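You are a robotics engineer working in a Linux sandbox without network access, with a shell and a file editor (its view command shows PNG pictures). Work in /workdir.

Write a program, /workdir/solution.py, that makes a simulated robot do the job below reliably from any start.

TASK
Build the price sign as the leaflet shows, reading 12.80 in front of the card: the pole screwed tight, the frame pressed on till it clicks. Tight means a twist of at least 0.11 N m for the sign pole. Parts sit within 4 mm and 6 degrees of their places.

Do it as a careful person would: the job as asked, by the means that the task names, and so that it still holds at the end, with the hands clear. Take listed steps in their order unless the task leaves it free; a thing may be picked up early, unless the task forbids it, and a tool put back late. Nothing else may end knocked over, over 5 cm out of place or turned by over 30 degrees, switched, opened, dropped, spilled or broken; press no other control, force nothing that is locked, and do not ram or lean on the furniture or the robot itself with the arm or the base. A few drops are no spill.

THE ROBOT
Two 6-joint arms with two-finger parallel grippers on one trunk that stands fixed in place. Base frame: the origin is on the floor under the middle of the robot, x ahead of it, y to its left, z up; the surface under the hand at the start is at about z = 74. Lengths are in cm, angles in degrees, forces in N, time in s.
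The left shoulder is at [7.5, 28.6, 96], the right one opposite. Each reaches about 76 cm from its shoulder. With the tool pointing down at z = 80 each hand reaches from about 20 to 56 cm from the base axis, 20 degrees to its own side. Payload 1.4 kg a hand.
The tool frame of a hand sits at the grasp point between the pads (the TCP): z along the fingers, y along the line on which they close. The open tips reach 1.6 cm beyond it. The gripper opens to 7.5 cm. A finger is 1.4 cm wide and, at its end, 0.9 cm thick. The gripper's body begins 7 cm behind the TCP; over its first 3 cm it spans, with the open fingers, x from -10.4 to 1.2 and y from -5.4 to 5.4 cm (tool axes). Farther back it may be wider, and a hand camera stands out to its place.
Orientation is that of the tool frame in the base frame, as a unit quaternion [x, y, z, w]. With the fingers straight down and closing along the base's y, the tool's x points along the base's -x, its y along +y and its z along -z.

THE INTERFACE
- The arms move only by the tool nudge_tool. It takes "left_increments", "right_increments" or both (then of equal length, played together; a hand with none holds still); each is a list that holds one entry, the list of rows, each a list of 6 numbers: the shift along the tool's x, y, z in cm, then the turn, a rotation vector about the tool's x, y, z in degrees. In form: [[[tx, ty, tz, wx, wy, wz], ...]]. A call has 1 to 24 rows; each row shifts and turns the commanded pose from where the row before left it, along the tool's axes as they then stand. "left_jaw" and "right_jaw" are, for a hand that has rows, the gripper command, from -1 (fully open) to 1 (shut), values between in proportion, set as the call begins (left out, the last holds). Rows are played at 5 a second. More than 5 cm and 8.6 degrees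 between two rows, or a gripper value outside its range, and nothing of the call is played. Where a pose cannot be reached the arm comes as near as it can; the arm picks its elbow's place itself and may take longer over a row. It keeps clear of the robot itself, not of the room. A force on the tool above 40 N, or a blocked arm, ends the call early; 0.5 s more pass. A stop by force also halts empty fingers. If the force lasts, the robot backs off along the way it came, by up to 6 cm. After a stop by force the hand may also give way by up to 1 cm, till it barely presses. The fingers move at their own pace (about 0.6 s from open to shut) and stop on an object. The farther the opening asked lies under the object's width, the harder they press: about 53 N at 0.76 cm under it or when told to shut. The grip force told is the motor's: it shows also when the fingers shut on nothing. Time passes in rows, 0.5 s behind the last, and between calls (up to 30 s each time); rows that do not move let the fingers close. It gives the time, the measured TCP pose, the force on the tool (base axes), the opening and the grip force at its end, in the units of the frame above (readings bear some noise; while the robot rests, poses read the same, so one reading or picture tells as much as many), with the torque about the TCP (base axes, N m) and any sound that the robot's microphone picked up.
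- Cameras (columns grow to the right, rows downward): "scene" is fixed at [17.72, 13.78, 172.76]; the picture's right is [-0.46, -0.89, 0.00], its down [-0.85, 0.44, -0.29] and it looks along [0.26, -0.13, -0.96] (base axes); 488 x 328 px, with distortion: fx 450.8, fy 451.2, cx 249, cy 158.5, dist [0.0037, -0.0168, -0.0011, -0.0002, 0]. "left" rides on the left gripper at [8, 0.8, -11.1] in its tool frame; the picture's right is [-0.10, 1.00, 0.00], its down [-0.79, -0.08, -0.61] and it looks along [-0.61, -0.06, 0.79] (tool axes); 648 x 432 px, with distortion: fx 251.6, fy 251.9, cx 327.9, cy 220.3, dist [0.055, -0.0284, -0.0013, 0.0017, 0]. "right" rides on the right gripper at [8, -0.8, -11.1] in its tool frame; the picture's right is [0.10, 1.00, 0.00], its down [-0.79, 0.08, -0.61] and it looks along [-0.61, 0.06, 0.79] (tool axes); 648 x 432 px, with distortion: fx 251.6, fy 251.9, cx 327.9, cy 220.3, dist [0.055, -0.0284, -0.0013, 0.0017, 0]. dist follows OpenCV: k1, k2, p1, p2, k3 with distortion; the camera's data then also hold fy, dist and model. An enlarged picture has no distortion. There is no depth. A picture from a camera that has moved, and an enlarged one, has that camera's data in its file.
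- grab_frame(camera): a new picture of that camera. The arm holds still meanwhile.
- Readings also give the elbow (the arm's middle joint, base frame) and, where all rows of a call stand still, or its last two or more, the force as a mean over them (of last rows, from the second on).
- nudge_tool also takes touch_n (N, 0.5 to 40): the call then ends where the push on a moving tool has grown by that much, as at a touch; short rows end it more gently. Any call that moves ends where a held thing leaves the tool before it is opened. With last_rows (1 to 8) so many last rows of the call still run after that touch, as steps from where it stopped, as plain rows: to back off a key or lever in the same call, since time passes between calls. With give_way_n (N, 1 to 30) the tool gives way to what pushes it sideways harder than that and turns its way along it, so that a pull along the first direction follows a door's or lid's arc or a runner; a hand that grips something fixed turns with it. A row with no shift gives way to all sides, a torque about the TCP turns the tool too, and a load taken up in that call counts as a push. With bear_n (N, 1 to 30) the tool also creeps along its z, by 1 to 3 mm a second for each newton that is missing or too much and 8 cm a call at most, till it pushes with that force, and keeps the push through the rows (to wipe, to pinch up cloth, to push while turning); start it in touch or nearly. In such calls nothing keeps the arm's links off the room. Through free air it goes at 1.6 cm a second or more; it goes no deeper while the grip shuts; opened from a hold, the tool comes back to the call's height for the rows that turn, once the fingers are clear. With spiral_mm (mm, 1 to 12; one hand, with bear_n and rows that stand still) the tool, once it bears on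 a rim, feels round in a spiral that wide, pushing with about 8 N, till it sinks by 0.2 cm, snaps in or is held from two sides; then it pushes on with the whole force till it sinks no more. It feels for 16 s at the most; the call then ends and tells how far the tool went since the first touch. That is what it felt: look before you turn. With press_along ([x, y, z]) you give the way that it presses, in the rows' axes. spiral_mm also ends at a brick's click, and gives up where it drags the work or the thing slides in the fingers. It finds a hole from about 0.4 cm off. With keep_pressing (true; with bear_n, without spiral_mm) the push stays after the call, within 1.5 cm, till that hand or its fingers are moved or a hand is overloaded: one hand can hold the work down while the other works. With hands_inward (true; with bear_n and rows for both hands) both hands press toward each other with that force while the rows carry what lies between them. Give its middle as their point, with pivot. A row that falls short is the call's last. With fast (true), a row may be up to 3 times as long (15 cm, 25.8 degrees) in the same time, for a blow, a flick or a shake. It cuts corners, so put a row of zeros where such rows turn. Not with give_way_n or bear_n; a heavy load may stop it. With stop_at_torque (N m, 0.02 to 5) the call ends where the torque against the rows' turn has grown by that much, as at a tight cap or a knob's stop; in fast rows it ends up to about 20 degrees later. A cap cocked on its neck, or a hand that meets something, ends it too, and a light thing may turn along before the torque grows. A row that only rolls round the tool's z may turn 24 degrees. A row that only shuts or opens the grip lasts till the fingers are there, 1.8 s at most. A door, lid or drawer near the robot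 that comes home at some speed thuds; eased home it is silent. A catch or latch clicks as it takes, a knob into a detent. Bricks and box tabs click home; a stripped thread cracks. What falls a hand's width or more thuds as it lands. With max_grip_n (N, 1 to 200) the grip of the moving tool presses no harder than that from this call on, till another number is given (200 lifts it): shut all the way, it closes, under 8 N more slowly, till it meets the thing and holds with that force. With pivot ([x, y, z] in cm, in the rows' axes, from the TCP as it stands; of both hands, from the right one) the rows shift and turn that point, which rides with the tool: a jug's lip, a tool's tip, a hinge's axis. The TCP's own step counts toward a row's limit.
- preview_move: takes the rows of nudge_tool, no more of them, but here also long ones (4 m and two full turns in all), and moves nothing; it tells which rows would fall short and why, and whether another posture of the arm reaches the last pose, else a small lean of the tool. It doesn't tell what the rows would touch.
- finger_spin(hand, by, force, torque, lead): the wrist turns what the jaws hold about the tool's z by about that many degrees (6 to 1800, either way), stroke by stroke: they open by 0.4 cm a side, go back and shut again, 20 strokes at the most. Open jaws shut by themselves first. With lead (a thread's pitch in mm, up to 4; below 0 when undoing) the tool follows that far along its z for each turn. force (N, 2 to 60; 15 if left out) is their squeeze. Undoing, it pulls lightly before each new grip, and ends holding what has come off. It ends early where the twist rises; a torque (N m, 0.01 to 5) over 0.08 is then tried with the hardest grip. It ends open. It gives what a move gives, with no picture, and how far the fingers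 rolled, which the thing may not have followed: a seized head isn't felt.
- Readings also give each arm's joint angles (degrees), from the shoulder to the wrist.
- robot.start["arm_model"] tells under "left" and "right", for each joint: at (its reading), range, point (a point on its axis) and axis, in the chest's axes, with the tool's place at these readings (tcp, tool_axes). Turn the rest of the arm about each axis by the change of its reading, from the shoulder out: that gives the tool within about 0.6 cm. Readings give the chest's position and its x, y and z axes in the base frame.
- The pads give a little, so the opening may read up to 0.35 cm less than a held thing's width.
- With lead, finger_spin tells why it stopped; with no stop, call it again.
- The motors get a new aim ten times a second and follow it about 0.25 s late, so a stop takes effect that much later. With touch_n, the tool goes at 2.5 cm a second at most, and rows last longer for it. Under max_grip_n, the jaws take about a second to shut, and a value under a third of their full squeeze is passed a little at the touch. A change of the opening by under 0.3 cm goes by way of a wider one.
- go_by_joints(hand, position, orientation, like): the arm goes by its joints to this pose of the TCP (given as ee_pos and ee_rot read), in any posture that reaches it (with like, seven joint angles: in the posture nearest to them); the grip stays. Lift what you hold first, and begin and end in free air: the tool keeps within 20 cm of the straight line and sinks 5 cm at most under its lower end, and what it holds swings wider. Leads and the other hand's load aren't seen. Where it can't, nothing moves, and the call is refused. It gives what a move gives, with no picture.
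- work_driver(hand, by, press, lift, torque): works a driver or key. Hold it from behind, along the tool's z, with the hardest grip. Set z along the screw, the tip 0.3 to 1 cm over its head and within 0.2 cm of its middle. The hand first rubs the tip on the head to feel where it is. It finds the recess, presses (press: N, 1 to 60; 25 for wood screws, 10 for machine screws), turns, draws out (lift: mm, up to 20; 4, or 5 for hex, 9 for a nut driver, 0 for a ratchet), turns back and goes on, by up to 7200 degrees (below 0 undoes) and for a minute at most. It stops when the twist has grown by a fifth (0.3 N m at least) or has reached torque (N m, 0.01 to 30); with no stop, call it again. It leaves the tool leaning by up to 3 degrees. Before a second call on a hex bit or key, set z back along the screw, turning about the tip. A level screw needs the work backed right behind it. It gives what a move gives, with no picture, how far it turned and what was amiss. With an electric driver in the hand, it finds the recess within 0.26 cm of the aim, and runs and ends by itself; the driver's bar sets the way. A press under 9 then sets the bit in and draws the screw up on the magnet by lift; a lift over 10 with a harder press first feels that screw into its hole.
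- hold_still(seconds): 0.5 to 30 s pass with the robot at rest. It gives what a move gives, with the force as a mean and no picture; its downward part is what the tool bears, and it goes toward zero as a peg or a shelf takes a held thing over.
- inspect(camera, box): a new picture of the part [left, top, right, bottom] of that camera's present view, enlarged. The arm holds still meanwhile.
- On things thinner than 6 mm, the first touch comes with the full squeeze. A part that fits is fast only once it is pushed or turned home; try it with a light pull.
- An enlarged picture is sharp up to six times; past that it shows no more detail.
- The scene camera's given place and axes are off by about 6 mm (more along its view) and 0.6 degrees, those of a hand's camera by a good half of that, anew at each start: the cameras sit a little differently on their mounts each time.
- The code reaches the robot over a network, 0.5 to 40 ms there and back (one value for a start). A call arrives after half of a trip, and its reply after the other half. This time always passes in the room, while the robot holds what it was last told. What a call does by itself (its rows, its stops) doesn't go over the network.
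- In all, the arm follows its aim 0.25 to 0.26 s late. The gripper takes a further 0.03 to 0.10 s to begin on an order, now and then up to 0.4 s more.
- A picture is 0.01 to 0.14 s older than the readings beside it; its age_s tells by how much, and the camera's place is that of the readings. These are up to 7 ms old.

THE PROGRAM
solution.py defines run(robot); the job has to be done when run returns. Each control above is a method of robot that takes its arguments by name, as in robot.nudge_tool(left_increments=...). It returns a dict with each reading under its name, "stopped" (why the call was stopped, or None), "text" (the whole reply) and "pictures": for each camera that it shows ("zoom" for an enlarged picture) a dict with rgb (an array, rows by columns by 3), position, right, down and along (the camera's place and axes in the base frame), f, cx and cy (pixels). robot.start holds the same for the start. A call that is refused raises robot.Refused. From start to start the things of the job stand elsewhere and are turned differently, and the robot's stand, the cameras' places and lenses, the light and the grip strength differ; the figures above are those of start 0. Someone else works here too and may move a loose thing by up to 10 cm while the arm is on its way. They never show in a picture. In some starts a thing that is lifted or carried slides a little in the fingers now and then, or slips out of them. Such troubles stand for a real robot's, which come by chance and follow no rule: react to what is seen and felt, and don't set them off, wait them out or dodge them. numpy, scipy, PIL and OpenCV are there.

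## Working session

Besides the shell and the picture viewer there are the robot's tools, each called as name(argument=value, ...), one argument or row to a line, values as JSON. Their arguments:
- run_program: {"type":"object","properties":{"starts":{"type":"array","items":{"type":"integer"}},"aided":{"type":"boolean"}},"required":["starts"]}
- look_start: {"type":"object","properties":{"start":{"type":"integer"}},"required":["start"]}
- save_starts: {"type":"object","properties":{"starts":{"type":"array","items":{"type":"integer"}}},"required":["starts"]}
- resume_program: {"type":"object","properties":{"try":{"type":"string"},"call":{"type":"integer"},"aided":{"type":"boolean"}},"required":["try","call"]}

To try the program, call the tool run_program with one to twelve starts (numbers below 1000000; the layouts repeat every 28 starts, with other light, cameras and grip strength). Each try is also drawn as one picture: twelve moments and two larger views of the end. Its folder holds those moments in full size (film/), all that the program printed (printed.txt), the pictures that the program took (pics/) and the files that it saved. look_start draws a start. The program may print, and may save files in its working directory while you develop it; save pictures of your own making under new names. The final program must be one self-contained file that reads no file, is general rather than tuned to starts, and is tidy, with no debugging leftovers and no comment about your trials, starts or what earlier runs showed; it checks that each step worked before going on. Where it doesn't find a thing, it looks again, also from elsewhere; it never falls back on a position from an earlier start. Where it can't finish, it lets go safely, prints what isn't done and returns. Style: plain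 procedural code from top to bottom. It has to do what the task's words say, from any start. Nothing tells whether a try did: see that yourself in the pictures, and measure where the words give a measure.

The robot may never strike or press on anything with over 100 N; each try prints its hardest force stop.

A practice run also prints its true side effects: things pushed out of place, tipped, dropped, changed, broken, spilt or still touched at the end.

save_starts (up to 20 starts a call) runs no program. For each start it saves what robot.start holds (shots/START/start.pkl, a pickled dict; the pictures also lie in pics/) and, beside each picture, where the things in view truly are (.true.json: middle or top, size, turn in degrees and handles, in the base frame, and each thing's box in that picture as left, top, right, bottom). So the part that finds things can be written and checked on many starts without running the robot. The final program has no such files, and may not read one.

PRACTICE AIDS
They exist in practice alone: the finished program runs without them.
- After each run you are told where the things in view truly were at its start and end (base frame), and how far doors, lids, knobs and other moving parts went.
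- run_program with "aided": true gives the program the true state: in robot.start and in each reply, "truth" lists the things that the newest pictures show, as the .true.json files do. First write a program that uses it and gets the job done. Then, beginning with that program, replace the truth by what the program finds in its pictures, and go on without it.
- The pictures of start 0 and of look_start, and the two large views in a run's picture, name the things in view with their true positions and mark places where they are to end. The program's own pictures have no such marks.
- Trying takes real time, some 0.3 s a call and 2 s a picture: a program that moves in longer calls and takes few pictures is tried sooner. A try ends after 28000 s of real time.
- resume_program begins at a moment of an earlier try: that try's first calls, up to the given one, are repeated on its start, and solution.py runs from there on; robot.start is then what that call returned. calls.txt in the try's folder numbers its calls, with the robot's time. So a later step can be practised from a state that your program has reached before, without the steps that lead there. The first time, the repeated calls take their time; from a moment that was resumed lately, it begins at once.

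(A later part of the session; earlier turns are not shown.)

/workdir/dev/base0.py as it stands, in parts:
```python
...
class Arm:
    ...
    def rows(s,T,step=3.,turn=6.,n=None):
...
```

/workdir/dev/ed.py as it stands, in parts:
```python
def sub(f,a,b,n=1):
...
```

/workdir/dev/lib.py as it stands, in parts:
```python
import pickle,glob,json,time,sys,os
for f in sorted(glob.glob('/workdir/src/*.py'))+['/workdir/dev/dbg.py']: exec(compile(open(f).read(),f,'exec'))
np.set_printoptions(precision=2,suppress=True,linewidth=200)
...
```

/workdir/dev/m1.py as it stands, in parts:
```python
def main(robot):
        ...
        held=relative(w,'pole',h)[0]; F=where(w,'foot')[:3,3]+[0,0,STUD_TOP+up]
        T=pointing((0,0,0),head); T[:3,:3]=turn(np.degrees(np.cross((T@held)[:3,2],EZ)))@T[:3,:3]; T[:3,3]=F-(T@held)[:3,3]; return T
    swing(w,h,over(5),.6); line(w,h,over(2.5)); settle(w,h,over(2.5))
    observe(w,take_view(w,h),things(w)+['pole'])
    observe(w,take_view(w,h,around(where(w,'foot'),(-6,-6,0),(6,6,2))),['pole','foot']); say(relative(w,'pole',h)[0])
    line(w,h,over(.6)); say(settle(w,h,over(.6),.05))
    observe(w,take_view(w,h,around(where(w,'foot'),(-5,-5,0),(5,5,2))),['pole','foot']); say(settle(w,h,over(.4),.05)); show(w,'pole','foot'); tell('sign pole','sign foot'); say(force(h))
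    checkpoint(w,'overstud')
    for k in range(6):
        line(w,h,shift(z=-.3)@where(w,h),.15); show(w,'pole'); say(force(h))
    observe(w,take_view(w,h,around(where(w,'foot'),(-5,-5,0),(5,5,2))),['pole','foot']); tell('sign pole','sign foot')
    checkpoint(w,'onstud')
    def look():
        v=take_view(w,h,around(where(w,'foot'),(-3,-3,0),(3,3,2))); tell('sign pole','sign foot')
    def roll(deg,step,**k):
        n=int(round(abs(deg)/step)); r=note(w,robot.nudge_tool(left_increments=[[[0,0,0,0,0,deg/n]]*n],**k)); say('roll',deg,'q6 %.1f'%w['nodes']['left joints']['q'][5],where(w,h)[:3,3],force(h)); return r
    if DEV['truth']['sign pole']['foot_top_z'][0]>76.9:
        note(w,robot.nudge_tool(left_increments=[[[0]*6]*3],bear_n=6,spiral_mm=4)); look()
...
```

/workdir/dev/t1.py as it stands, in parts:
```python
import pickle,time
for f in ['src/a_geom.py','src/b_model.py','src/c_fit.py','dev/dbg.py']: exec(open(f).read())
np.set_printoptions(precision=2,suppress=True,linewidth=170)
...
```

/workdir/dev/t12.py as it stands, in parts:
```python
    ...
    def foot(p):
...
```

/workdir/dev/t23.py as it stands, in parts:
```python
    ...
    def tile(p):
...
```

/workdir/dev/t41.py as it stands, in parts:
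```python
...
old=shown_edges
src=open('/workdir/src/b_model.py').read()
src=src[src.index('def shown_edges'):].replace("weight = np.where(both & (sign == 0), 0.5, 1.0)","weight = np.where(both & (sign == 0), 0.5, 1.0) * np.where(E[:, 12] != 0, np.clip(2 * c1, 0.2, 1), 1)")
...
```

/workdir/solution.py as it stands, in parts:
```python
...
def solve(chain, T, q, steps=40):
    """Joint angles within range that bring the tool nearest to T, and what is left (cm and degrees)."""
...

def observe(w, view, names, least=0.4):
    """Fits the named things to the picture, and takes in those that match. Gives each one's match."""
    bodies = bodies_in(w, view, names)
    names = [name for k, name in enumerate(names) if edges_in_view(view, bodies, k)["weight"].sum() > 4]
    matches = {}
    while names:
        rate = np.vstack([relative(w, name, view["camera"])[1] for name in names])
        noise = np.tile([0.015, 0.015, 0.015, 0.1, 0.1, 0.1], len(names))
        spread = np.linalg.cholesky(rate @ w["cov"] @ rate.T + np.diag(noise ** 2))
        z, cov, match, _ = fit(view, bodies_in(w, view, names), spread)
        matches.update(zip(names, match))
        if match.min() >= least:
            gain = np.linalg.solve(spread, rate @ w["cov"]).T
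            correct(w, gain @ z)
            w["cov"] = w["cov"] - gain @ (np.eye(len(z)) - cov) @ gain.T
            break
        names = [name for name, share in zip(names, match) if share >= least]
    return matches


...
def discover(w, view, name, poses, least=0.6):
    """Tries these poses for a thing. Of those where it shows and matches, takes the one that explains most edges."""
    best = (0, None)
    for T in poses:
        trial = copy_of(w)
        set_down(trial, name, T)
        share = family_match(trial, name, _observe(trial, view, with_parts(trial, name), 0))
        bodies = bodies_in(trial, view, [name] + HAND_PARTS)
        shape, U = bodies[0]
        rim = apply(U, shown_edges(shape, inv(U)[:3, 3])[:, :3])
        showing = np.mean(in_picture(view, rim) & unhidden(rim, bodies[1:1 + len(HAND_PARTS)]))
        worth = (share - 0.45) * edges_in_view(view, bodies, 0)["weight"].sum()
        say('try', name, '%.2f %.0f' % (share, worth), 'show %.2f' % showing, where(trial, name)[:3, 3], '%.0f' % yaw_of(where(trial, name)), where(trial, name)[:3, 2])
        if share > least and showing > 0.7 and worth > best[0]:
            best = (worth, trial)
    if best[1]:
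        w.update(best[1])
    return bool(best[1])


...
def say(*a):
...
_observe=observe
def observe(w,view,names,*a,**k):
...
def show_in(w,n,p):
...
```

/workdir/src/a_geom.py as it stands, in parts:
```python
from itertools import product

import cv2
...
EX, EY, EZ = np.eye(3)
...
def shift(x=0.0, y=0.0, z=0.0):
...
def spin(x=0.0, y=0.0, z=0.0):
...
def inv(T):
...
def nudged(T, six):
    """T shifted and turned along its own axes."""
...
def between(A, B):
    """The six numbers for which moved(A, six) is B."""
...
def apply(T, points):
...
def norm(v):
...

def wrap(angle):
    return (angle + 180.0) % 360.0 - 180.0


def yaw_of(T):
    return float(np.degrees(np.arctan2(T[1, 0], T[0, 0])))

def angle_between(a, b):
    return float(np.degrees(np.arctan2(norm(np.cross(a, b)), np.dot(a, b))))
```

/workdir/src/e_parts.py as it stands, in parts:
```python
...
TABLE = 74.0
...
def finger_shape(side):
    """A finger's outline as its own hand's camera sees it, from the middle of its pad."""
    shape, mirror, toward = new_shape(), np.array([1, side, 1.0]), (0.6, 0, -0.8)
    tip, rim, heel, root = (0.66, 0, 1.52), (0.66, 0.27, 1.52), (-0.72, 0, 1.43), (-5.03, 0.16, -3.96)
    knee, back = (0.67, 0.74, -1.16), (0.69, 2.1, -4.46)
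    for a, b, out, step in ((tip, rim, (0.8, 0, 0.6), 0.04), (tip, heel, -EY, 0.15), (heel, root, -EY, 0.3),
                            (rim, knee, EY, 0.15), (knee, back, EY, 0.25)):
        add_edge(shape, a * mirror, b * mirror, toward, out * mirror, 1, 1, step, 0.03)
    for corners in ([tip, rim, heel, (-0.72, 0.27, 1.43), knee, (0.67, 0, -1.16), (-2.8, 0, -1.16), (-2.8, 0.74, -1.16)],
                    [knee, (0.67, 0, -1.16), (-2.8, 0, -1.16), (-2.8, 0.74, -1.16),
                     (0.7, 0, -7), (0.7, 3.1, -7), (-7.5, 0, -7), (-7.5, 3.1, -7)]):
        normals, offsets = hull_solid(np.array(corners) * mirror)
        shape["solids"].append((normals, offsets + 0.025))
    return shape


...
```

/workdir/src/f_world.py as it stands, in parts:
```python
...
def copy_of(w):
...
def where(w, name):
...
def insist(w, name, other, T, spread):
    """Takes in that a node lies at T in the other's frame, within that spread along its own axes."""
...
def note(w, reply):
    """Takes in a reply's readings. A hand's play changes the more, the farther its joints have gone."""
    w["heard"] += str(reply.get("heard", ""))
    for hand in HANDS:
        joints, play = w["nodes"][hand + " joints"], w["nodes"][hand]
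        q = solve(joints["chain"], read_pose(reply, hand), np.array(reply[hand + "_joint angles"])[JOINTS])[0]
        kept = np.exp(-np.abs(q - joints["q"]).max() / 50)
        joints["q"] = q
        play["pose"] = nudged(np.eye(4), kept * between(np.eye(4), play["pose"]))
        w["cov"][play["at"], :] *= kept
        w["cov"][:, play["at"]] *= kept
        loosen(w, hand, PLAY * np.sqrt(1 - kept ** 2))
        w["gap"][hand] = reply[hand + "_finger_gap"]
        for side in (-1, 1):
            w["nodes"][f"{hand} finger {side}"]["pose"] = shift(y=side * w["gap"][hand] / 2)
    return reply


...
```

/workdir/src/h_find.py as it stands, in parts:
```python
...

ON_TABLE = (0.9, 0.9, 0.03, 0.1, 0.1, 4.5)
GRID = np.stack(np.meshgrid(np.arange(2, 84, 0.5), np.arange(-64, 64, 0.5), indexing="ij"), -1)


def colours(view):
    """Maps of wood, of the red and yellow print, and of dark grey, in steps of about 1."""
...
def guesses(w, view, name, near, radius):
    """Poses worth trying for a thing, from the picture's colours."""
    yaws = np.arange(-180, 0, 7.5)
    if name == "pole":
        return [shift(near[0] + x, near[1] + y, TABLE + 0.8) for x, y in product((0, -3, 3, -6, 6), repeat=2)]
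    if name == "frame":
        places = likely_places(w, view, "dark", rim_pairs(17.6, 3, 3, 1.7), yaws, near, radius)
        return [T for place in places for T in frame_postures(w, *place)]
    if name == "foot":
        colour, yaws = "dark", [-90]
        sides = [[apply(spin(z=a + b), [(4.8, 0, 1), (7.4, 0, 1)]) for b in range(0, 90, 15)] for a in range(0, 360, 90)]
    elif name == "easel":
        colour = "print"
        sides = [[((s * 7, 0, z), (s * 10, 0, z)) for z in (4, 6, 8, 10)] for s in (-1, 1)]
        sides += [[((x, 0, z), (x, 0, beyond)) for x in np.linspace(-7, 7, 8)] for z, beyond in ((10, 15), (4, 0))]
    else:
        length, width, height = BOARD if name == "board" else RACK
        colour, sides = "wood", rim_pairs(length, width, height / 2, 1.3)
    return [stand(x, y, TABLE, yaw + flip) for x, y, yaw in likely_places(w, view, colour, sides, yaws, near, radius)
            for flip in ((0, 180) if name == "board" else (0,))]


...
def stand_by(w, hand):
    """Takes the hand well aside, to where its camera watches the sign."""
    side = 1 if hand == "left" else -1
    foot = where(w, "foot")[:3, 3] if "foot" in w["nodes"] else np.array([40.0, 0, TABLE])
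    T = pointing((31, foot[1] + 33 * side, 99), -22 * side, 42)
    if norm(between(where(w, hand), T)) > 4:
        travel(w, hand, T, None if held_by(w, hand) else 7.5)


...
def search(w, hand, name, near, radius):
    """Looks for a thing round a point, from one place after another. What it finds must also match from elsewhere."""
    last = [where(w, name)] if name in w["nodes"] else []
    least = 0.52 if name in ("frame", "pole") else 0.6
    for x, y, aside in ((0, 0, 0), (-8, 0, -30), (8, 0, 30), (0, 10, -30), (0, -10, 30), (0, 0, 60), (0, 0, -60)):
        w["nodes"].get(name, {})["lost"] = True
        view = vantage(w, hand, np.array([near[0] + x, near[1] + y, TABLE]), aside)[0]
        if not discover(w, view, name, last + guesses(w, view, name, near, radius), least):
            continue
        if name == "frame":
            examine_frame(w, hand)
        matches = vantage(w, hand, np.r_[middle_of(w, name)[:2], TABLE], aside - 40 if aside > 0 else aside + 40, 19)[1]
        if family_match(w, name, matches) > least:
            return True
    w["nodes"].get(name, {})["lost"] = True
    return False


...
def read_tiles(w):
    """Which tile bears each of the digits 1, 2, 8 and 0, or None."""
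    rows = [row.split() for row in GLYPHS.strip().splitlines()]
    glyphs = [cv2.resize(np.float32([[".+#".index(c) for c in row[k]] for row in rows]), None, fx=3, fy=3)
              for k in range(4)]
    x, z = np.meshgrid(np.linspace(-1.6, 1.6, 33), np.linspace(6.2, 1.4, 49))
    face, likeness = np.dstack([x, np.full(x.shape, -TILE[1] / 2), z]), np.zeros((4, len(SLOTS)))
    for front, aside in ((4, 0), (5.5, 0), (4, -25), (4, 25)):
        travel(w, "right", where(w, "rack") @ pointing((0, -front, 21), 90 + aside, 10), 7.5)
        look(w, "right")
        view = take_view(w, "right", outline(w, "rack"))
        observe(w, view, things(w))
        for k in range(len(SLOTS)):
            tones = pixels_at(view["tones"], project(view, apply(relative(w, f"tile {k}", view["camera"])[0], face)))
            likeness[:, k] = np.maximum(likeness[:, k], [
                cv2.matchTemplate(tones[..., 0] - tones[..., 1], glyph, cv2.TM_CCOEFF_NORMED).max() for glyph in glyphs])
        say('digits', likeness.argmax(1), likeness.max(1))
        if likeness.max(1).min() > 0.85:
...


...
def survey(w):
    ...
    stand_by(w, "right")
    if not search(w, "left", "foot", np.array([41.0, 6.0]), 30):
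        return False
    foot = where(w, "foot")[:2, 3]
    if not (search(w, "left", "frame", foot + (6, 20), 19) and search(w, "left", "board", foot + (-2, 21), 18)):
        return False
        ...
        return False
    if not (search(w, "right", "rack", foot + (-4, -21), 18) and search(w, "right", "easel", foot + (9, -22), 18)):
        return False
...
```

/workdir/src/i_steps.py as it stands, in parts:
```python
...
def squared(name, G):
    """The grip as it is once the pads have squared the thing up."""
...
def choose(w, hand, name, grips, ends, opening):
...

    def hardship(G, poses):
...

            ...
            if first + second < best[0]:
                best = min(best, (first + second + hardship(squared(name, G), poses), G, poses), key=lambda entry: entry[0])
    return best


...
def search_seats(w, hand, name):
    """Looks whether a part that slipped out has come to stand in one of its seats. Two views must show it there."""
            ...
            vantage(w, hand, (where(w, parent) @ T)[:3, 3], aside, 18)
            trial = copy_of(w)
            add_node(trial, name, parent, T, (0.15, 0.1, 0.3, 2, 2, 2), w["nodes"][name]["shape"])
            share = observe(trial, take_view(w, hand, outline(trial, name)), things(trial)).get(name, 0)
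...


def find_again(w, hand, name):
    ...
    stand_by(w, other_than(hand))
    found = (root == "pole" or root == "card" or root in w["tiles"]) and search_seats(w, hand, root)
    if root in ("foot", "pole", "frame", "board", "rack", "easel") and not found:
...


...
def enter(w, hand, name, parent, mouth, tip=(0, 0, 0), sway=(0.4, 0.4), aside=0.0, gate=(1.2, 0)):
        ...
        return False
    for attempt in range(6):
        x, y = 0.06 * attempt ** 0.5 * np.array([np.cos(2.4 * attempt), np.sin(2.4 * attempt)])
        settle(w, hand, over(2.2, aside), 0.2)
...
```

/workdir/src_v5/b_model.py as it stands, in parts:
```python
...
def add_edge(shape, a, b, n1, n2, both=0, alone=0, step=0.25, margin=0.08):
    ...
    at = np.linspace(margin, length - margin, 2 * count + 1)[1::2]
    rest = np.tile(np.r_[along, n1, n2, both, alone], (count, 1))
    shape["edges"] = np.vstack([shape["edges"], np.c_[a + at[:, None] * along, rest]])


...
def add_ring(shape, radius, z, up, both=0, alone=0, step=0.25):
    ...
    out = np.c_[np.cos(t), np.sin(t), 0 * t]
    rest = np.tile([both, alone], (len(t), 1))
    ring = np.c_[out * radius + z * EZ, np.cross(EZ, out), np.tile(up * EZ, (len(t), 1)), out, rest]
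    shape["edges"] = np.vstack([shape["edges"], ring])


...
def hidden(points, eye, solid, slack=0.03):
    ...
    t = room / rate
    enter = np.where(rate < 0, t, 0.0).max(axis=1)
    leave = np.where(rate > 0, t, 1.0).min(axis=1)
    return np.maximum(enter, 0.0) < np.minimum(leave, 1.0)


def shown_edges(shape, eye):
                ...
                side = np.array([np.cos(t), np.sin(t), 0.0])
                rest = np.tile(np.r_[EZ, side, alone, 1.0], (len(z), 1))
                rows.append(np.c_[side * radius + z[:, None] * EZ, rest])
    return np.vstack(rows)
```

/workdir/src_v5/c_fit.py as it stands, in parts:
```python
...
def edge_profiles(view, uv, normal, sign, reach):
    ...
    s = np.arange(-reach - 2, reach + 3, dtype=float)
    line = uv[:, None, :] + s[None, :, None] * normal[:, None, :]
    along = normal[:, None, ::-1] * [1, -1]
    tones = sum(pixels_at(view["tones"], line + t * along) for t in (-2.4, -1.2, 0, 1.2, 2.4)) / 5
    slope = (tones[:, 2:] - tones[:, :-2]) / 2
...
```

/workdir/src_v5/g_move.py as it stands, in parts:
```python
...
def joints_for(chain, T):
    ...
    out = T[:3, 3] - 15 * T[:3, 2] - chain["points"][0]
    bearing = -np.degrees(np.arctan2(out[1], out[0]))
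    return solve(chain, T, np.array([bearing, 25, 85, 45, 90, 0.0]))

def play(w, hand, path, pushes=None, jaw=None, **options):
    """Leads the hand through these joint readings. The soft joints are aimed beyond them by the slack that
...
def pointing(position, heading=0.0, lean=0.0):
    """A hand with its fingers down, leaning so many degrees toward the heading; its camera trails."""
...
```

```bash
cd /workdir && cat src/j_job.py src/k_run.py
```

```text
# ---------------------------------------------------------------- the job

POLE_GRIP, BAR_GRIP, TILE_GRIP, CARD_GRIP = 7.7, 3.9, 5.2, 11.0


def sheet(w, k):
    """The four tiles and the card in their order: the thing, its grips, the place of its leading corner on the
    frame's top, its tilt as it enters, and how far inside the pocket's end that corner comes down."""
    if k < 4:
        grips = [(pointing((0, 0, TILE_GRIP), 180, lean), abs(lean - 30) / 100) for lean in (30, 22, 37, 45, 52, 60)]
        return w["tiles"][k], grips, (POCKETS[k], POCKET_Y, BAR_TOP), TILE, 10, 0.3
    grips = [(pointing((x, 0, CARD_GRIP), 180 - askew, lean), abs(lean - 40) / 100 + askew / 8 + (6 - x) / 20)
             for askew in (0, 7, 13, 19) for x in (6, 3) for lean in (40, 50, 60)]
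    return "card", grips, (0, SLOT_Y, BAR_TOP), CARD, 4, 0.6


def tipped(place, size, tilt):
    """A sheet with its leading corner where it is when the sheet stands at that place, tipped about that corner."""
    return shift(*place) @ shift(size[0] / 2) @ spin(y=tilt) @ shift(-size[0] / 2)


def choose_for_sheet(w, k, frame):
    name, grips, place, size, tilt, _ = sheet(w, k)
    ends = [raised(frame @ tipped(place, size, tilt), 2.8), raised(frame @ shift(*place), POCKET_FLOOR - BAR_TOP)]
    return choose(w, "right", name, grips, [(ends, 0)], 2.6)


def work_spot(w):
    """The place for the foot, near where it is, at which both arms can do all their work on the sign."""
    left, here, solids = true_chain(w, "left"), where(w, "foot")[:3, 3], obstacles(w, ["foot"])[1:]
    rim = np.array([(FOOT_RADIUS * np.cos(a), FOOT_RADIUS * np.sin(a), 1) for a in np.arange(0, 6.3, 0.2)])

    def hardships(spot):
        yield 2 * max(0, 1.2 - min(clearance(solids, rim + here + t * (spot - here), 0) for t in (0.4, 0.7, 1)))
        heading = bearing(w, "left", spot)
        far = spot + apply(spin(z=heading), 1.2 * EX)
        yield strain(left, pointing(far + 18 * EZ, -90))
        for angle in (-95, -45, 0, 95):
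            yield strain(left, pointing(far + 10 * EZ, heading + angle))
        trial, frame = copy_of(w), stand(*(spot + (BOSS_TOP + POLE_SHOULDER) * EZ), -90)
        add_node(trial, "frame", None, shift(y=-0.5) @ frame, FIXED, frame_shape())
        for k in range(4):
            yield choose_for_sheet(trial, k, shift(*apply(spin(z=bearing(w, "right", spot)), 1.2 * EX)) @ frame)[0]
            del trial["nodes"][w["tiles"][k]]

    best = (np.inf, here)
    for move in sorted(((x, y, 0) for x in range(-16, 7, 2) for y in range(-8, 9, 2)), key=norm):
        cost = 0.1 * norm(move) + 1.4 * any(move)
        for hardship in hardships(here + move) if cost < best[0] else ():
            cost += min(hardship, 20)
            if cost > best[0]:
                break
        best = min(best, (cost, here + move), key=lambda entry: entry[0])
    say('spot', '%.1f' % best[0], best[1] - here)
    return best[1]


def place_foot(w):
    """Lifts the foot by its stud to where both arms reach it, if it isn't there."""
    hand = "left"
    if not located(w, hand, "foot"):
        return False
    spot, foot = work_spot(w), where(w, "foot")
    if norm(spot - foot[:3, 3]) < 1.5:
        return True
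    heading = bearing(w, hand, foot[:3, 3]) - yaw_of(foot)
    grips = [(pointing((0, 0, 2.65), heading, lean) @ shift(z=-1.2), lean / 60) for lean in (0, 12, 24, 36)]
    end, weight = stand(*spot, yaw_of(foot)), (0, 0, 9)
    if not pick(w, hand, "foot", choose(w, hand, "foot", grips, [([end], 0)], 3)[1], 0.73, 3):
        return False
    line(w, hand, raised(where(w, hand), 0.6), 0.3, weight)
    line(w, hand, hand_for(w, hand, "foot", raised(end, 0.6)), 0.5, weight)
    line(w, hand, raised(where(w, hand), TABLE - where(w, "foot")[2, 3]), 0.3)
    let_go(w, hand, "foot", None, 3, FIXED)
    set_down(w, "foot", stand(*where(w, "foot")[:2, 3], TABLE, -90))
    if vantage(w, hand, where(w, "foot")[:3, 3], 0, 16)[1].get("foot", 0) < 0.6:
        find_again(w, hand, "foot")
        return False
    say('foot off', where(w, "foot")[:3, 3] - spot)
    return norm(where(w, "foot")[:3, 3] - spot) < 1.5


def held_square(w, hand, name):
    """Whether the hand has the thing from straight above and by its thick part."""
    return relative(w, name, hand)[0][2, 2] < -0.97 and w["gap"][hand] > 1.6


def turned_about(T, centre, angle):
    return stand(*centre, angle) @ shift(*-centre) @ T


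def twist_tight(w, hand):
    """Turns the gripped pole by one stroke, bearing down so that the foot stays. Tells whether it is tight."""
    start, centre, press = where(w, hand), where(w, "foot")[:3, 3], (0, 0, -18)
    line(w, hand, start, 1, press)
    for angle in (-95, -190):
        if line(w, hand, turned_about(start, centre, angle), 1.5, press, stop_at_torque=0.2)["stopped"]:
            start = where(w, hand)
            line(w, hand, start, 1, press)
            twist = line(w, hand, turned_about(start, centre, -4), 0.5, press)[hand + "_wrist_torque"][2]
            say('twist', twist)
            return twist > 0.25
    return False


def start_pole(w):
    """Takes the pole off its peg and sets it on the stud."""
    hand = "left"
    if not located(w, "right", "foot"):
        return False
    if not holds(w, hand, "pole"):
        if not located(w, hand, "pole"):
            return False
        pole = where(w, "pole")
        heading = bearing(w, hand, pole[:3, 3]) - yaw_of(pole)
        grips = [(pointing((0, 0, POLE_GRIP), heading + angle), abs(angle - 60 * (pole[0, 3] < 30)) / 300)
                 for angle in (0, 30, 60, 90, -40)]
        grips += [(pointing((0, 0, POLE_GRIP), heading, lean), 1.5 + lean / 60) for lean in (20, 35)]
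        if not (pick(w, hand, "pole", choose(w, hand, "pole", grips, [([], 0)], 4.5)[1], 2.1, 4.5)
                and lift(w, hand, "pole")):
            return False
    heading = bearing(w, hand, where(w, "foot")[:3, 3]) + (95 if held_square(w, hand, "pole") else 0)
    held = inv(where(w, "foot")) @ pointing((0, 0, 0), heading) @ relative(w, "pole", hand)[0]
    return enter(w, hand, "pole", "foot", stand(0, 0, STUD_TOP, yaw_of(held)))


def screw_pole(w):
    """Screws the pole down, stroke by stroke, till it is tight."""
    hand = "left"

    def grip_at(angle):
        centre = apply(where(w, "foot"), (BOSS_TOP + 0.2 + POLE_GRIP) * EZ)
        return pointing(centre, bearing(w, hand, centre) + angle)

    if w["nodes"]["pole"]["parent"] == "foot":
        if not located(w, hand, "foot"):
            return False
        travel(w, hand, raised(grip_at(0), 5), 3.6)
        look(w, hand)
    elif not start_pole(w):
        return False
    elif not held_square(w, hand, "pole"):
        line(w, hand, where(w, hand))
        set_jaw(w, hand, 3.6)
    add_node(w, "pole", "foot", shift(z=BOSS_TOP + 0.2), (0.02, 0.02, 0.2, 0.3, 0.3, 0), pole_shape())
    for _ in range(9):
        if w["gap"][hand] > 3:
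            line(w, hand, grip_at(0), 2)
            line(w, hand, grip_at(95), 2)
            look(w, hand)
            settle(w, hand, grip_at(95), 0.1)
            set_jaw(w, hand, 0)
        gripped = w["gap"][hand] > 0.5
        tight = gripped and twist_tight(w, hand)
        line(w, hand, where(w, hand))
        set_jaw(w, hand, 3.6)
        loosen(w, "foot", (0.1, 0.1, 0, 0, 0, 0))
        if tight or not gripped:
            break
    line(w, hand, raised(where(w, hand), 5))
    if not gripped:
        lose(w, "pole")
    if not tight:
        return False
    add_node(w, "pole", "foot", shift(z=BOSS_TOP), (0.02, 0.02, 0.05, 0.2, 0.2, 0), pole_shape())
    return in_place(w, "pole", [look(w, hand), look(w, "right", outline(w, "pole"))]) or find_again(w, hand, "pole")


def lay_on_board(w, hand):
    """Lays the fallen frame on its side on the peg board, where the hand can get at its decimal point.
    It is taken by its bar, or by its socket if that points up."""
    down, overturned = -90 * np.sign(where(w, "frame")[2, 1]), where(w, "frame")[2, 2] < -0.4
    if overturned:
        grips = [(shift(0, 0, 1.2) @ spin(x=down) @ pointing((0, 0, 0.5), -down, lean), 0) for lean in (-20, -10, 0, 10)]
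    else:
        grips = [(shift(0, 0, 3.5) @ spin(x=down) @ pointing((x, 0, 0.9), heading, lean), lean / 60)
                 for x in (-4.5, 4.5) for heading in (0, 180) for lean in (0, 15, 30)]
    ends = []
    for yaw, aside, handicap in ((90, 2.2, 0), (-90, 2.2, 0), (0, 0, 1), (180, 0, 1)):
        trial, place = copy_of(w), where(w, "board") @ spin(z=yaw) @ shift(0, aside * np.sign(down), BOARD[2] + 1.5)
        set_down(trial, "frame", place @ spin(x=-down) @ shift(z=-3))
        ends.append(([where(trial, "frame")], handicap + min(choose_for_frame(trial, hand)[0], 15)))
    _, G, (end,) = choose(w, hand, "frame", grips, ends, 4.5)
    if pick(w, hand, "frame", G, 2.5 if overturned else 2.0, 4.5) and lift(w, hand, "frame"):
        travel(w, hand, hand_for(w, hand, "frame", raised(end, 3)))
        look(w, hand)
        settle(w, hand, hand_for(w, hand, "frame", raised(end, 3)), 0.2)
        line(w, hand, hand_for(w, hand, "frame", end), 0.4, (0, 0, -1))
        let_go(w, hand, "frame", None, 4.5, (0.3, 0.2, 0.3, 2, 2, 2))
        look(w, hand)


def bar_grips():
    return [(pointing((0, 0, BAR_GRIP), 0), 0), (pointing((0, 0, BAR_GRIP), 180), 1)]


def choose_for_frame(w, hand):
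    """An upright frame is taken by its bar, or with a leaning hand by its decimal point where the bar is out of
    reach. A lying one is taken by its decimal point, with the hand leaning one way before and the other way after."""
    def by_point(heading, lean):
        return pointing((0, POCKET_Y, 5.5), heading, lean) @ shift(z=-1.2)

    ends = [([where(w, "pole") @ stand(0, 0, z, yaw) for z in (POLE_SHOULDER, POLE_TOP + 2.8)],
             bool(yaw) + abs(yaw) / 180) for yaw in sorted(range(-180, 180, 15), key=abs)]
    if where(w, "frame")[2, 2] < 0.7:
        heading = -90 * np.sign(where(w, "frame")[2, 1])
        grips = [(by_point(heading * np.sign(lean), lean), 0) for lean in (-48, -40, 50, 58, 65)]
        return choose(w, hand, "frame", grips, ends, 3.2)
    grips = bar_grips() + [(pointing((0, 0, BAR_GRIP), heading, 20), 2) for heading in (0, 180)]
    grips += [(by_point(heading, lean), 2 + lean / 100) for heading in (90, -90) for lean in (22, 35, 48)]
    return choose(w, hand, "frame", grips, ends, 5.5)


def start_frame(w):
    """Sets the frame on the pole's pin, facing the robot if the wrist allows."""
    hand = "left"
    if not located(w, "right", "foot"):
        return False
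    if not holds(w, hand, "frame"):
        if not located(w, hand, "frame"):
            return False
        cost, G, w["frame end"] = choose_for_frame(w, hand)
        if cost > 8 and where(w, "frame")[2, 2] < 0.7:
            lay_on_board(w, hand)
            return False
        width, opening = (1.3, 3.2) if abs(G[0, 1]) > 0.7 else (2.95, 5.5)
        if not (pick(w, hand, "frame", G, width, opening) and lift(w, hand, "frame")):
            return False
    mouth = stand(0, 0, POLE_TOP, yaw_of(inv(where(w, "pole")) @ w["frame end"][0]))
    return enter(w, hand, "frame", "pole", mouth)


def press_frame(w):
    """Turns the frame on the pin till it faces the robot, gripping anew as needed, and presses it home."""
    hand, chain = "left", true_chain(w, "left")

    def on_pin(yaw, height=POLE_SHOULDER + 0.6):
        return where(w, "pole") @ stand(0, 0, height, yaw)

    def yaw_now():
        return yaw_of(relative(w, "frame", "pole")[0])

    def stroke(G):
        """The yaws through which that grip can turn the frame toward its goal."""
        goal = 0 if yaw_now() > -70 else -360
        yaws = np.linspace(yaw_now(), goal, int(abs(goal - yaw_now()) / 12) + 2)
        return yaws[:np.argmax([strain(chain, on_pin(yaw) @ G) > 1.5 for yaw in yaws] + [True])]

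    def release():
        loosen(w, "foot", (0.2, 0.2, 0, 0, 0, 0))
        let_go(w, hand, "frame", "pole", w["gap"][hand] + 2.2, (0.1, 0.1, 0.35, 1.5, 1.5, 2))
        insist(w, "frame", "pole", stand(0, 0, POLE_SHOULDER, yaw_now()), (0.05, 0.05, 9, 1, 1, 90))
        if not in_place(w, "frame", [look(w, hand), look(w, hand, outline(w, "frame")), look(w, "right")]):
            lose(w, "frame")
        return "frame" in things(w)

    if not (located(w, hand, "foot") if w["nodes"]["frame"]["parent"] == "pole" else start_frame(w)):
        return False
    for _ in range(4):
        if holds(w, hand, "frame"):
            if abs(yaw_now()) < 5 and held_square(w, hand, "frame"):
                break
            line(w, hand, hand_for(w, hand, "frame", on_pin(yaw_now())), 0.15)
            if not release():
                return False
        G = max((G for G, _ in bar_grips()), key=lambda G: len(stroke(G)))
        if not pick(w, hand, "frame", G, 2.95, 5.5):
            return False
        say('stroke', stroke(G))
        for yaw in stroke(G)[1:]:
            line(w, hand, hand_for(w, hand, "frame", on_pin(yaw)), 1.5)
    else:
        return False
    for force in (6, 11, 16, 22):
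        line(w, hand, hand_for(w, hand, "frame", on_pin(0, POLE_SHOULDER)), 0.15, (0, 0, -force))
        say('press', force, relative(w, "frame", "pole")[0][:3, 3], w["heard"])
        if "snap" in w["heard"] and force > 10:
            break
    seen = release()
    show_in(w, 'frame', 'pole')
    return seen and abs(yaw_now()) < 4 and relative(w, "frame", "pole")[0][2, 3] < POLE_SHOULDER + 0.3


def sits(w, k, within=0.4):
    """Whether a sheet is down in its pocket: neither standing proud nor hanging beside it."""
    name, _, place = sheet(w, k)[:3]
    x, y, z = relative(w, name, "frame")[0][:3, 3] - (*place[:2], POCKET_FLOOR)
    say('   in frame', name, np.array([x, y, z]) + (*place[:2], POCKET_FLOOR))
    return norm((x, y)) < 0.5 and -0.6 < z < within


def fit_sheet(w, k):
    """Puts a tile or the card into its pocket in the frame, one corner first, and sets the frame straight by it."""
    hand, (name, _, place, size, tilt, inset) = "right", sheet(w, k)

    def press(depth, angle, push):
        T = where(w, "frame") @ raised(tipped(place, size, angle), -depth)
        line(w, hand, hand_for(w, hand, name, T), 0.25, where(w, "frame")[:3, :3] @ push)

    if not located(w, "left", "foot"):
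        return False
    if not holds(w, hand, name):
        if not located(w, hand, name):
            return False
        G = choose_for_sheet(w, k, where(w, "frame"))[1]
        if not (pick(w, hand, name, G, size[1], 2.6) and lift(w, hand, name)):
            return False
    stand_by(w, "left")
    loosen(w, "frame", (0.05, 0.05, 0.02, 0.2, 0.2, 0.5))
    mouth = shift(-inset) @ tipped(place, size, tilt)
    gate = (1.9, 0) if k == 1 else (0.8, inset + 0.2)  # past the decimal point, which follows the second tile
    if not enter(w, hand, name, "frame", mouth, (size[0] / 2, 0, 0), (0.03, 0.4), inset + 0.2, gate):
        return False
    press(0.65, tilt, (1.7, 0, -0.5))
    press(0.7, 0, (1.7, 0, -1.5))
    for push in ((0, 0, -3), (2.2, 0, -2), (0, 0, -6)):
        press(1.7, 0, push)
        if sits(w, k, 0.25):
            break
    else:
        line(w, hand, raised(where(w, hand), 3), 0.4)
        return False
    askew = yaw_of(relative(w, "frame", "pole")[0])
    if abs(askew) > 2.5:
        say('SQUARING', askew)
        before = relative(w, name, "frame")[0]
        line(w, hand, turned_about(where(w, hand), where(w, "frame")[:3, 3], -askew), 0.3, (0, 0, -2))
        loosen(w, "frame", (0, 0, 0, 0, 0, abs(askew)))
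        insist(w, name, "frame", before, (9, 9, 9, 90, 90, 1))
    let_go(w, hand, name, "frame", 2.2, (0.1, 0.1, 0.18, 2, 2, 1))
    insist(w, name, "frame", shift(*place[:2], POCKET_FLOOR), (0.1, 0.05, 9, 90, 90, 90))
    seen = [look(w, "left", outline(w, name)), look(w, hand)]
    return max(matches.get(name, 0) for matches in seen) > 0.42 and sits(w, k)


def check_sign(w):
    """With the hands clear, sees that the frame faces the robot and that every sheet stands in its place."""
    for hand in HANDS:
        stand_by(w, hand)
    looks = []
    for hand in HANDS:
        looks += [look(w, hand), look(w, hand, around(apply(where(w, "frame"), 7 * EZ), 9))]
    say('CHECK yaw', yaw_of(where(w, "frame")))
    return (abs(yaw_of(where(w, "frame")) + 90) < 6
            and all(sits(w, k) and in_place(w, sheet(w, k)[0], looks) for k in range(5)))


def attempt(w, step, *arguments):
    """Runs a step. After a refused call the arms start again from where they are."""
    try:
        done = step(w, *arguments)
    except w["robot"].Refused as refusal:
        print("Refused:", refusal)
        done = False
        for hand in HANDS:
            rest(w, hand)
    say('STEP', step.__name__, *arguments, done)
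    return done


def run(robot):
    w = new_world(robot)
    steps = [("finding the parts", survey), ("foot", place_foot), ("pole", screw_pole), ("frame", press_frame),
             ("tile 1", fit_sheet, 0), ("tile 2", fit_sheet, 1), ("tile 8", fit_sheet, 2), ("tile 0", fit_sheet, 3),
             ("card", fit_sheet, 4), ("final check", check_sign)]
    while steps and any(attempt(w, *steps[0][1:]) for _ in range(7)):
        steps.pop(0)
    for hand in HANDS:
        attempt(w, put_back, hand)
        attempt(w, stand_by, hand)
    print("Not done: " + ", ".join(step[0] for step in steps) if steps else "The sign is built.")
```

```bash
cd /workdir && cp -r src src_v6 && cat dev/ed.py && cat > dev/final.py <<'EOF'
import glob, ast, re, builtins, symtable
text = ''.join(open(f).read() for f in sorted(glob.glob('/workdir/src/*.py')))
lines = [l for l in text.split('\n') if not l.strip().startswith(('say(', 'show_in('))]
text = '\n'.join(lines).replace('_observe(', 'observe(')
text = re.sub(r'\n+(# -{20,})', r'\n\n\n\1', text)
text = re.sub(r'\n{4,}', '\n\n\n', text)
open('/workdir/solution.py', 'w').write(text)
tree = ast.parse(text)
for i, l in enumerate(text.split('\n'), 1):
    if len(l) > 120: print('LONG', i, len(l), l.strip()[:80])
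    if l != l.rstrip(): print('TRAIL', i)
loads = {n.id for n in ast.walk(tree) if isinstance(n, ast.Name) and isinstance(n.ctx, ast.Load)}
top = symtable.symtable(text, 's', 'exec')
defined = {s.get_name() for s in top.get_symbols() if s.is_assigned() or s.is_imported() or s.is_namespace()}
print('unused globals', sorted(defined - loads - {'run'}))
def walk(t):
    for s in t.get_symbols():
        if s.is_global() and s.is_referenced() and s.get_name() not in defined and not hasattr(builtins, s.get_name()):
            print('UNDEFINED', t.get_name(), s.get_name())
    for c in t.get_children(): walk(c)
walk(top)
for f in ast.walk(tree):
    if isinstance(f, ast.FunctionDef):
        L = {n.id for n in ast.walk(f) if isinstance(n, ast.Name) and isinstance(n.ctx, ast.Load)}
        S = {n.id for n in ast.walk(f) if isinstance(n, ast.Name) and isinstance(n.ctx, ast.Store)} | {a.arg for a in f.args.args}
        if S - L - {'_'}: print('unused in', f.name, S - L - {'_'})
        sh = S & defined
        if sh: print('shadows in', f.name, sh)
print(len(text.split('\n')), 'lines', len(text), 'bytes')
EOF
python3 dev/final.py
```

```text
def sub(f,a,b,n=1):
    f='/workdir/src/'+f
    s=open(f).read(); assert s.count(a)>=1,(f,a); assert n==0 or s.count(a)==n,(f,a,s.count(a)); open(f,'w').write(s.replace(a,b))
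LONG 431 121 for corners in ([tip, rim, heel, (-0.72, 0.27, 1.43), knee, (0.67, 0, -1.16), (-
LONG 904 121 sides = [[apply(spin(z=a + b), [(4.8, 0, 1), (7.4, 0, 1)]) for b in range(0, 90,
LONG 1105 121 cv2.matchTemplate(tones[..., 0] - tones[..., 1], glyph, cv2.TM_CCOEFF_NORMED).ma
LONG 1119 124 insist(trial, "foot", view["camera"], inv(where(w, view["camera"])) @ T @ spin(z
LONG 1180 124 best = min(best, (first + second + hardship(squared(name, G), poses), G, poses),
LONG 1568 121 grips = [(shift(0, 0, 1.2) @ spin(x=down) @ pointing((0, 0, 0.5), -down, lean), 
unused globals ['angle_between', 'wrap']
shadows in add_edge {'rest'}
shadows in add_ring {'rest'}
shadows in hidden {'enter'}
shadows in shown_edges {'rest'}
shadows in edge_profiles {'line'}
shadows in held_by {'hand'}
shadows in read_pose {'hand'}
shadows in note {'play', 'hand'}
shadows in rest {'hand'}
shadows in new_world {'hand'}
shadows in fingers {'hand'}
shadows in true_chain {'hand'}
shadows in joints_for {'bearing'}
shadows in play {'hand'}
shadows in line {'hand'}
shadows in swing {'hand'}
shadows in settle {'hand'}
shadows in set_jaw {'hand'}
shadows in travel {'hand'}
shadows in set_down {'part'}
shadows in look {'hand'}
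shadows in bearing {'hand'}
shadows in view_from {'hand'}
shadows in vantage {'hand'}
shadows in stand_by {'hand'}
shadows in examine_frame {'hand'}
shadows in search {'hand'}
shadows in survey {'hand'}
shadows in other_than {'hand'}
shadows in choose {'hand'}
shadows in search_seats {'hand'}
shadows in find_again {'hand'}
shadows in located {'hand'}
shadows in holds {'hand'}
shadows in pick {'hand'}
shadows in measure_grip {'hand'}
shadows in lift {'hand'}
shadows in hand_for {'hand'}
shadows in enter {'attempt', 'hand'}
shadows in let_go {'hand'}
shadows in put_back {'hand'}
shadows in place_foot {'hand'}
shadows in held_square {'hand'}
shadows in twist_tight {'hand'}
shadows in start_pole {'hand'}
shadows in screw_pole {'hand'}
shadows in lay_on_board {'hand'}
shadows in choose_for_frame {'hand'}
shadows in start_frame {'hand'}
shadows in press_frame {'hand'}
shadows in fit_sheet {'hand'}
shadows in check_sign {'hand'}
shadows in attempt {'hand'}
shadows in run {'hand'}
1759 lines 79012 bytes
```

```bash
cd /workdir && python3 - <<'EOF'
import sys; sys.path.insert(0,'dev')
from ed import sub
sub('a_geom.py','from itertools import product\n','''"""Builds the price sign: pole on the foot, frame on the pole, tiles 1 2 . 8 0, and the card behind them.

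Edge models of the parts are fitted to the hand cameras' pictures, which finds the parts and calibrates the arms.
The left hand screws the pole in and presses the frame on; the right hand puts in the tiles and the card.
"""
from itertools import product
''')
sub('a_geom.py','''def wrap(angle):
    return (angle + 180.0) % 360.0 - 180.0


''','')
sub('a_geom.py','''

def angle_between(a, b):
    return float(np.degrees(np.arctan2(norm(np.cross(a, b)), np.dot(a, b))))
''','')
sub('b_model.py','''    rest = np.tile(np.r_[along, n1, n2, both, alone], (count, 1))
    shape["edges"] = np.vstack([shape["edges"], np.c_[a + at[:, None] * along, rest]])''','''    common = np.tile(np.r_[along, n1, n2, both, alone], (count, 1))
    shape["edges"] = np.vstack([shape["edges"], np.c_[a + at[:, None] * along, common]])''')
sub('b_model.py','''    rest = np.tile([both, alone], (len(t), 1))''','''    common = np.tile([both, alone], (len(t), 1))''')
sub('b_model.py','''(len(t), 1)), out, rest]''','''(len(t), 1)), out, common]''')
sub('b_model.py','''    enter = np.where(rate < 0, t, 0.0).max(axis=1)
    leave = np.where(rate > 0, t, 1.0).min(axis=1)
    return np.maximum(enter, 0.0) < np.minimum(leave, 1.0)''','''    first = np.where(rate < 0, t, 0.0).max(axis=1)
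    last = np.where(rate > 0, t, 1.0).min(axis=1)
    return np.maximum(first, 0.0) < np.minimum(last, 1.0)''')
sub('b_model.py','''                rest = np.tile(np.r_[EZ, side, alone, 1.0], (len(z), 1))
                rows.append(np.c_[side * radius + z[:, None] * EZ, rest])''','''                common = np.tile(np.r_[EZ, side, alone, 1.0], (len(z), 1))
                rows.append(np.c_[side * radius + z[:, None] * EZ, common])''')
sub('c_fit.py','''    line = uv[:, None, :] + s''','''    across = uv[:, None, :] + s''')
sub('c_fit.py','''line + t * along''','''across + t * along''')
sub('e_parts.py','''    for corners in ([tip, rim, heel, (-0.72, 0.27, 1.43), knee, (0.67, 0, -1.16), (-2.8, 0, -1.16), (-2.8, 0.74, -1.16)],
                    [knee, (0.67, 0, -1.16), (-2.8, 0, -1.16), (-2.8, 0.74, -1.16),
                     (0.7, 0, -7), (0.7, 3.1, -7), (-7.5, 0, -7), (-7.5, 3.1, -7)]):
''','''    waist = [knee, (0.67, 0, -1.16), (-2.8, 0, -1.16), (-2.8, 0.74, -1.16)]
    for corners in ([tip, rim, heel, (-0.72, 0.27, 1.43)] + waist,
                    waist + [(0.7, 0, -7), (0.7, 3.1, -7), (-7.5, 0, -7), (-7.5, 3.1, -7)]):
''')
sub('f_world.py','''        joints, play = w["nodes"][hand + " joints"], w["nodes"][hand]''','''        joints, node = w["nodes"][hand + " joints"], w["nodes"][hand]''')
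sub('f_world.py','''        play["pose"] = nudged(np.eye(4), kept * between(np.eye(4), play["pose"]))
        w["cov"][play["at"], :] *= kept
        w["cov"][:, play["at"]] *= kept''','''        node["pose"] = nudged(np.eye(4), kept * between(np.eye(4), node["pose"]))
        w["cov"][node["at"], :] *= kept
        w["cov"][:, node["at"]] *= kept''')
sub('g_move.py','''    bearing = -np.degrees(np.arctan2(out[1], out[0]))
    return solve(chain, T, np.array([bearing, 25''','''    shoulder = -np.degrees(np.arctan2(out[1], out[0]))
    return solve(chain, T, np.array([shoulder, 25''')
sub('i_steps.py','''    for attempt in range(6):
        x, y = 0.06 * attempt ** 0.5 * np.array([np.cos(2.4 * attempt), np.sin(2.4 * attempt)])''','''    for k in range(6):
        x, y = 0.06 * k ** 0.5 * np.array([np.cos(2.4 * k), np.sin(2.4 * k)])''')
sub('i_steps.py','''                best = min(best, (first + second + hardship(squared(name, G), poses), G, poses), key=lambda entry: entry[0])''','''                cost = first + second + hardship(squared(name, G), poses)
                best = min(best, (cost, G, poses), key=lambda entry: entry[0])''')
sub('h_find.py','''        sides = [[apply(spin(z=a + b), [(4.8, 0, 1), (7.4, 0, 1)]) for b in range(0, 90, 15)] for a in range(0, 360, 90)]''','''        sides = [[apply(spin(z=a + b), [(4.8, 0, 1), (7.4, 0, 1)]) for b in range(0, 90, 15)]
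                 for a in range(0, 360, 90)]''')
sub('h_find.py','''            likeness[:, k] = np.maximum(likeness[:, k], [
                cv2.matchTemplate(tones[..., 0] - tones[..., 1], glyph, cv2.TM_CCOEFF_NORMED).max() for glyph in glyphs])''','''            redness = tones[..., 0] - tones[..., 1]
            scores = [cv2.matchTemplate(redness, glyph, cv2.TM_CCOEFF_NORMED).max() for glyph in glyphs]
            likeness[:, k] = np.maximum(likeness[:, k], scores)''')
sub('h_find.py','''                trial = copy_of(w)
                insist(trial, "foot", view["camera"], inv(where(w, view["camera"])) @ T @ spin(z=yaw), (1, 1, 2, 90, 90, 4))''','''                trial, seen = copy_of(w), inv(where(w, view["camera"])) @ T @ spin(z=yaw)
                insist(trial, "foot", view["camera"], seen, (1, 1, 2, 90, 90, 4))''')
sub('j_job.py','''        grips = [(shift(0, 0, 1.2) @ spin(x=down) @ pointing((0, 0, 0.5), -down, lean), 0) for lean in (-20, -10, 0, 10)]''','''        grips = [(shift(0, 0, 1.2) @ spin(x=down) @ pointing((0, 0, 0.5), -down, lean), 0)
                 for lean in (-20, -10, 0, 10)]''')
# search: named look-first places and a widening radius
sub('h_find.py','''ON_TABLE = (0.9, 0.9, 0.03, 0.1, 0.1, 4.5)
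''','''ON_TABLE = (0.9, 0.9, 0.03, 0.1, 0.1, 4.5)
WORK_MIDDLE = np.array([41.0, 6.0])
LOOK_FIRST = {"frame": (6, 20), "board": (-2, 21), "rack": (-4, -21), "easel": (9, -22)}  # from the foot
VIEWPOINTS = ((0, 0, 0), (-8, 0, -30), (8, 0, 30), (0, 10, -30), (0, -10, 30), (0, 0, 60), (0, 0, -60))
''')
sub('h_find.py','''    """Looks for a thing round a point, from one place after another. What it finds must also match from elsewhere."""''','''    """Looks for a thing round a point, from one place after another and ever farther out.
    What it finds must also match from elsewhere."""''')
sub('h_find.py','''    for x, y, aside in ((0, 0, 0), (-8, 0, -30), (8, 0, 30), (0, 10, -30), (0, -10, 30), (0, 0, 60), (0, 0, -60)):''','''    for k, (x, y, aside) in enumerate(VIEWPOINTS):''')
sub('h_find.py','''last + guesses(w, view, name, near, radius), least):''','''last + guesses(w, view, name, near, radius + 2 * k), least):''')
sub('h_find.py','''    if not search(w, "left", "foot", np.array([41.0, 6.0]), 30):''','''    if not search(w, "left", "foot", WORK_MIDDLE, 30):''')
sub('h_find.py','''    if not (search(w, "left", "frame", foot + (6, 20), 19) and search(w, "left", "board", foot + (-2, 21), 18)):''','''    if not all(search(w, "left", name, foot + LOOK_FIRST[name], 19) for name in ("frame", "board")):''')
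sub('h_find.py','''    if not (search(w, "right", "rack", foot + (-4, -21), 18) and search(w, "right", "easel", foot + (9, -22), 18)):''','''    if not all(search(w, "right", name, foot + LOOK_FIRST[name], 19) for name in ("rack", "easel")):''')
sub('h_find.py','''    foot = where(w, "foot")[:3, 3] if "foot" in w["nodes"] else np.array([40.0, 0, TABLE])
    T = pointing((31, foot[1] + 33 * side, 99), -22 * side, 42)''','''    middle = where(w, "foot")[1, 3] if "foot" in w["nodes"] else 0
    T = pointing((31, middle + 33 * side, 99), -22 * side, 42)''')
sub('i_steps.py','''    found = (root == "pole" or root == "card" or root in w["tiles"]) and search_seats(w, hand, root)''','''    found = root in ["pole", "card"] + w["tiles"] and search_seats(w, hand, root)''')
sub('k_run.py','''    """Runs a step. After a refused call the arms start again from where they are."""''','''    """Runs a step. After a refused call or a fit that breaks down, the arms start again from where they are."""''')
sub('k_run.py','''    except w["robot"].Refused as refusal:
        print("Refused:", refusal)''','''    except (w["robot"].Refused, np.linalg.LinAlgError) as trouble:
        print("Interrupted:", trouble)''')
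EOF
python3 dev/final.py | grep -v "{'hand'}"; grep -n "#" solution.py | cut -c1-150; python3 -c "import solution"; md5sum solution.py; cp solution.py final_a.py
```

```text
unused globals []
shadows in set_down {'part'}
1764 lines 79419 bytes
17:# ---------------------------------------------------------------- poses (4 x 4, cm and degrees)
77:# ---------------------------------------------------------------- shapes
78:# A shape holds edge samples (point, direction, the normals of the two faces that meet there, which
79:# side is lighter when both faces or one face show), upright cylinders, and convex solids that hide things.
180:# ---------------------------------------------------------------- fitting shapes to pictures
312:# ---------------------------------------------------------------- the arms' geometry
368:# ---------------------------------------------------------------- the parts (X along, Y to the back, Z up)
442:# ---------------------------------------------------------------- what the robot knows
443:# Arm bases, joint offsets, hands, cameras and things are nodes of a tree. Each has a pose in its parent's
444:# frame and six error numbers. One Kalman filter over all of them calibrates the arms while it finds the things.
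658:# ---------------------------------------------------------------- moving
826:# ---------------------------------------------------------------- finding things
830:LOOK_FIRST = {"frame": (6, 20), "board": (-2, 21), "rack": (-4, -21), "easel": (9, -22)}  # from the foot
1077:...###... ..+++++.. ..+++++.. ..####+..
1078:.+####... .+++++++. .++..+++. .+#+++#+.
1079:.++.##... .++...++. .++...++. .##...##.
1080:....##... ......++. .++...#+. .##...##.
1081:....##... .....+#+. ..##+##.. +##...##.
1082:....##... ....##+.. .+##+##+. +##...##.
1083:....##... ..+##+... .##...##. .##...##.
1084:....##... ..##+.... +##...##+ .##...##.
1085:...+##... .##+..... +##...##. .##+.+#+.
1086:.#######+ +######+. .##++##+. .+#####..
1087:.+++++++. .++##+++. ..+++++.. ...+++...
1095:    glyphs = [cv2.resize(np.float32([[".+#".index(c) for c in row[k]] for row in rows]), None, fx=3, fy=3)
1153:# ---------------------------------------------------------------- gripping, entering and letting go
1402:# ---------------------------------------------------------------- the job
1706:    gate = (1.9, 0) if k == 1 else (0.8, inset + 0.2)  # past the decimal point, which follows the second tile
a58fbc8ccc3459451abb0bd1ca1e94f0  solution.py
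```

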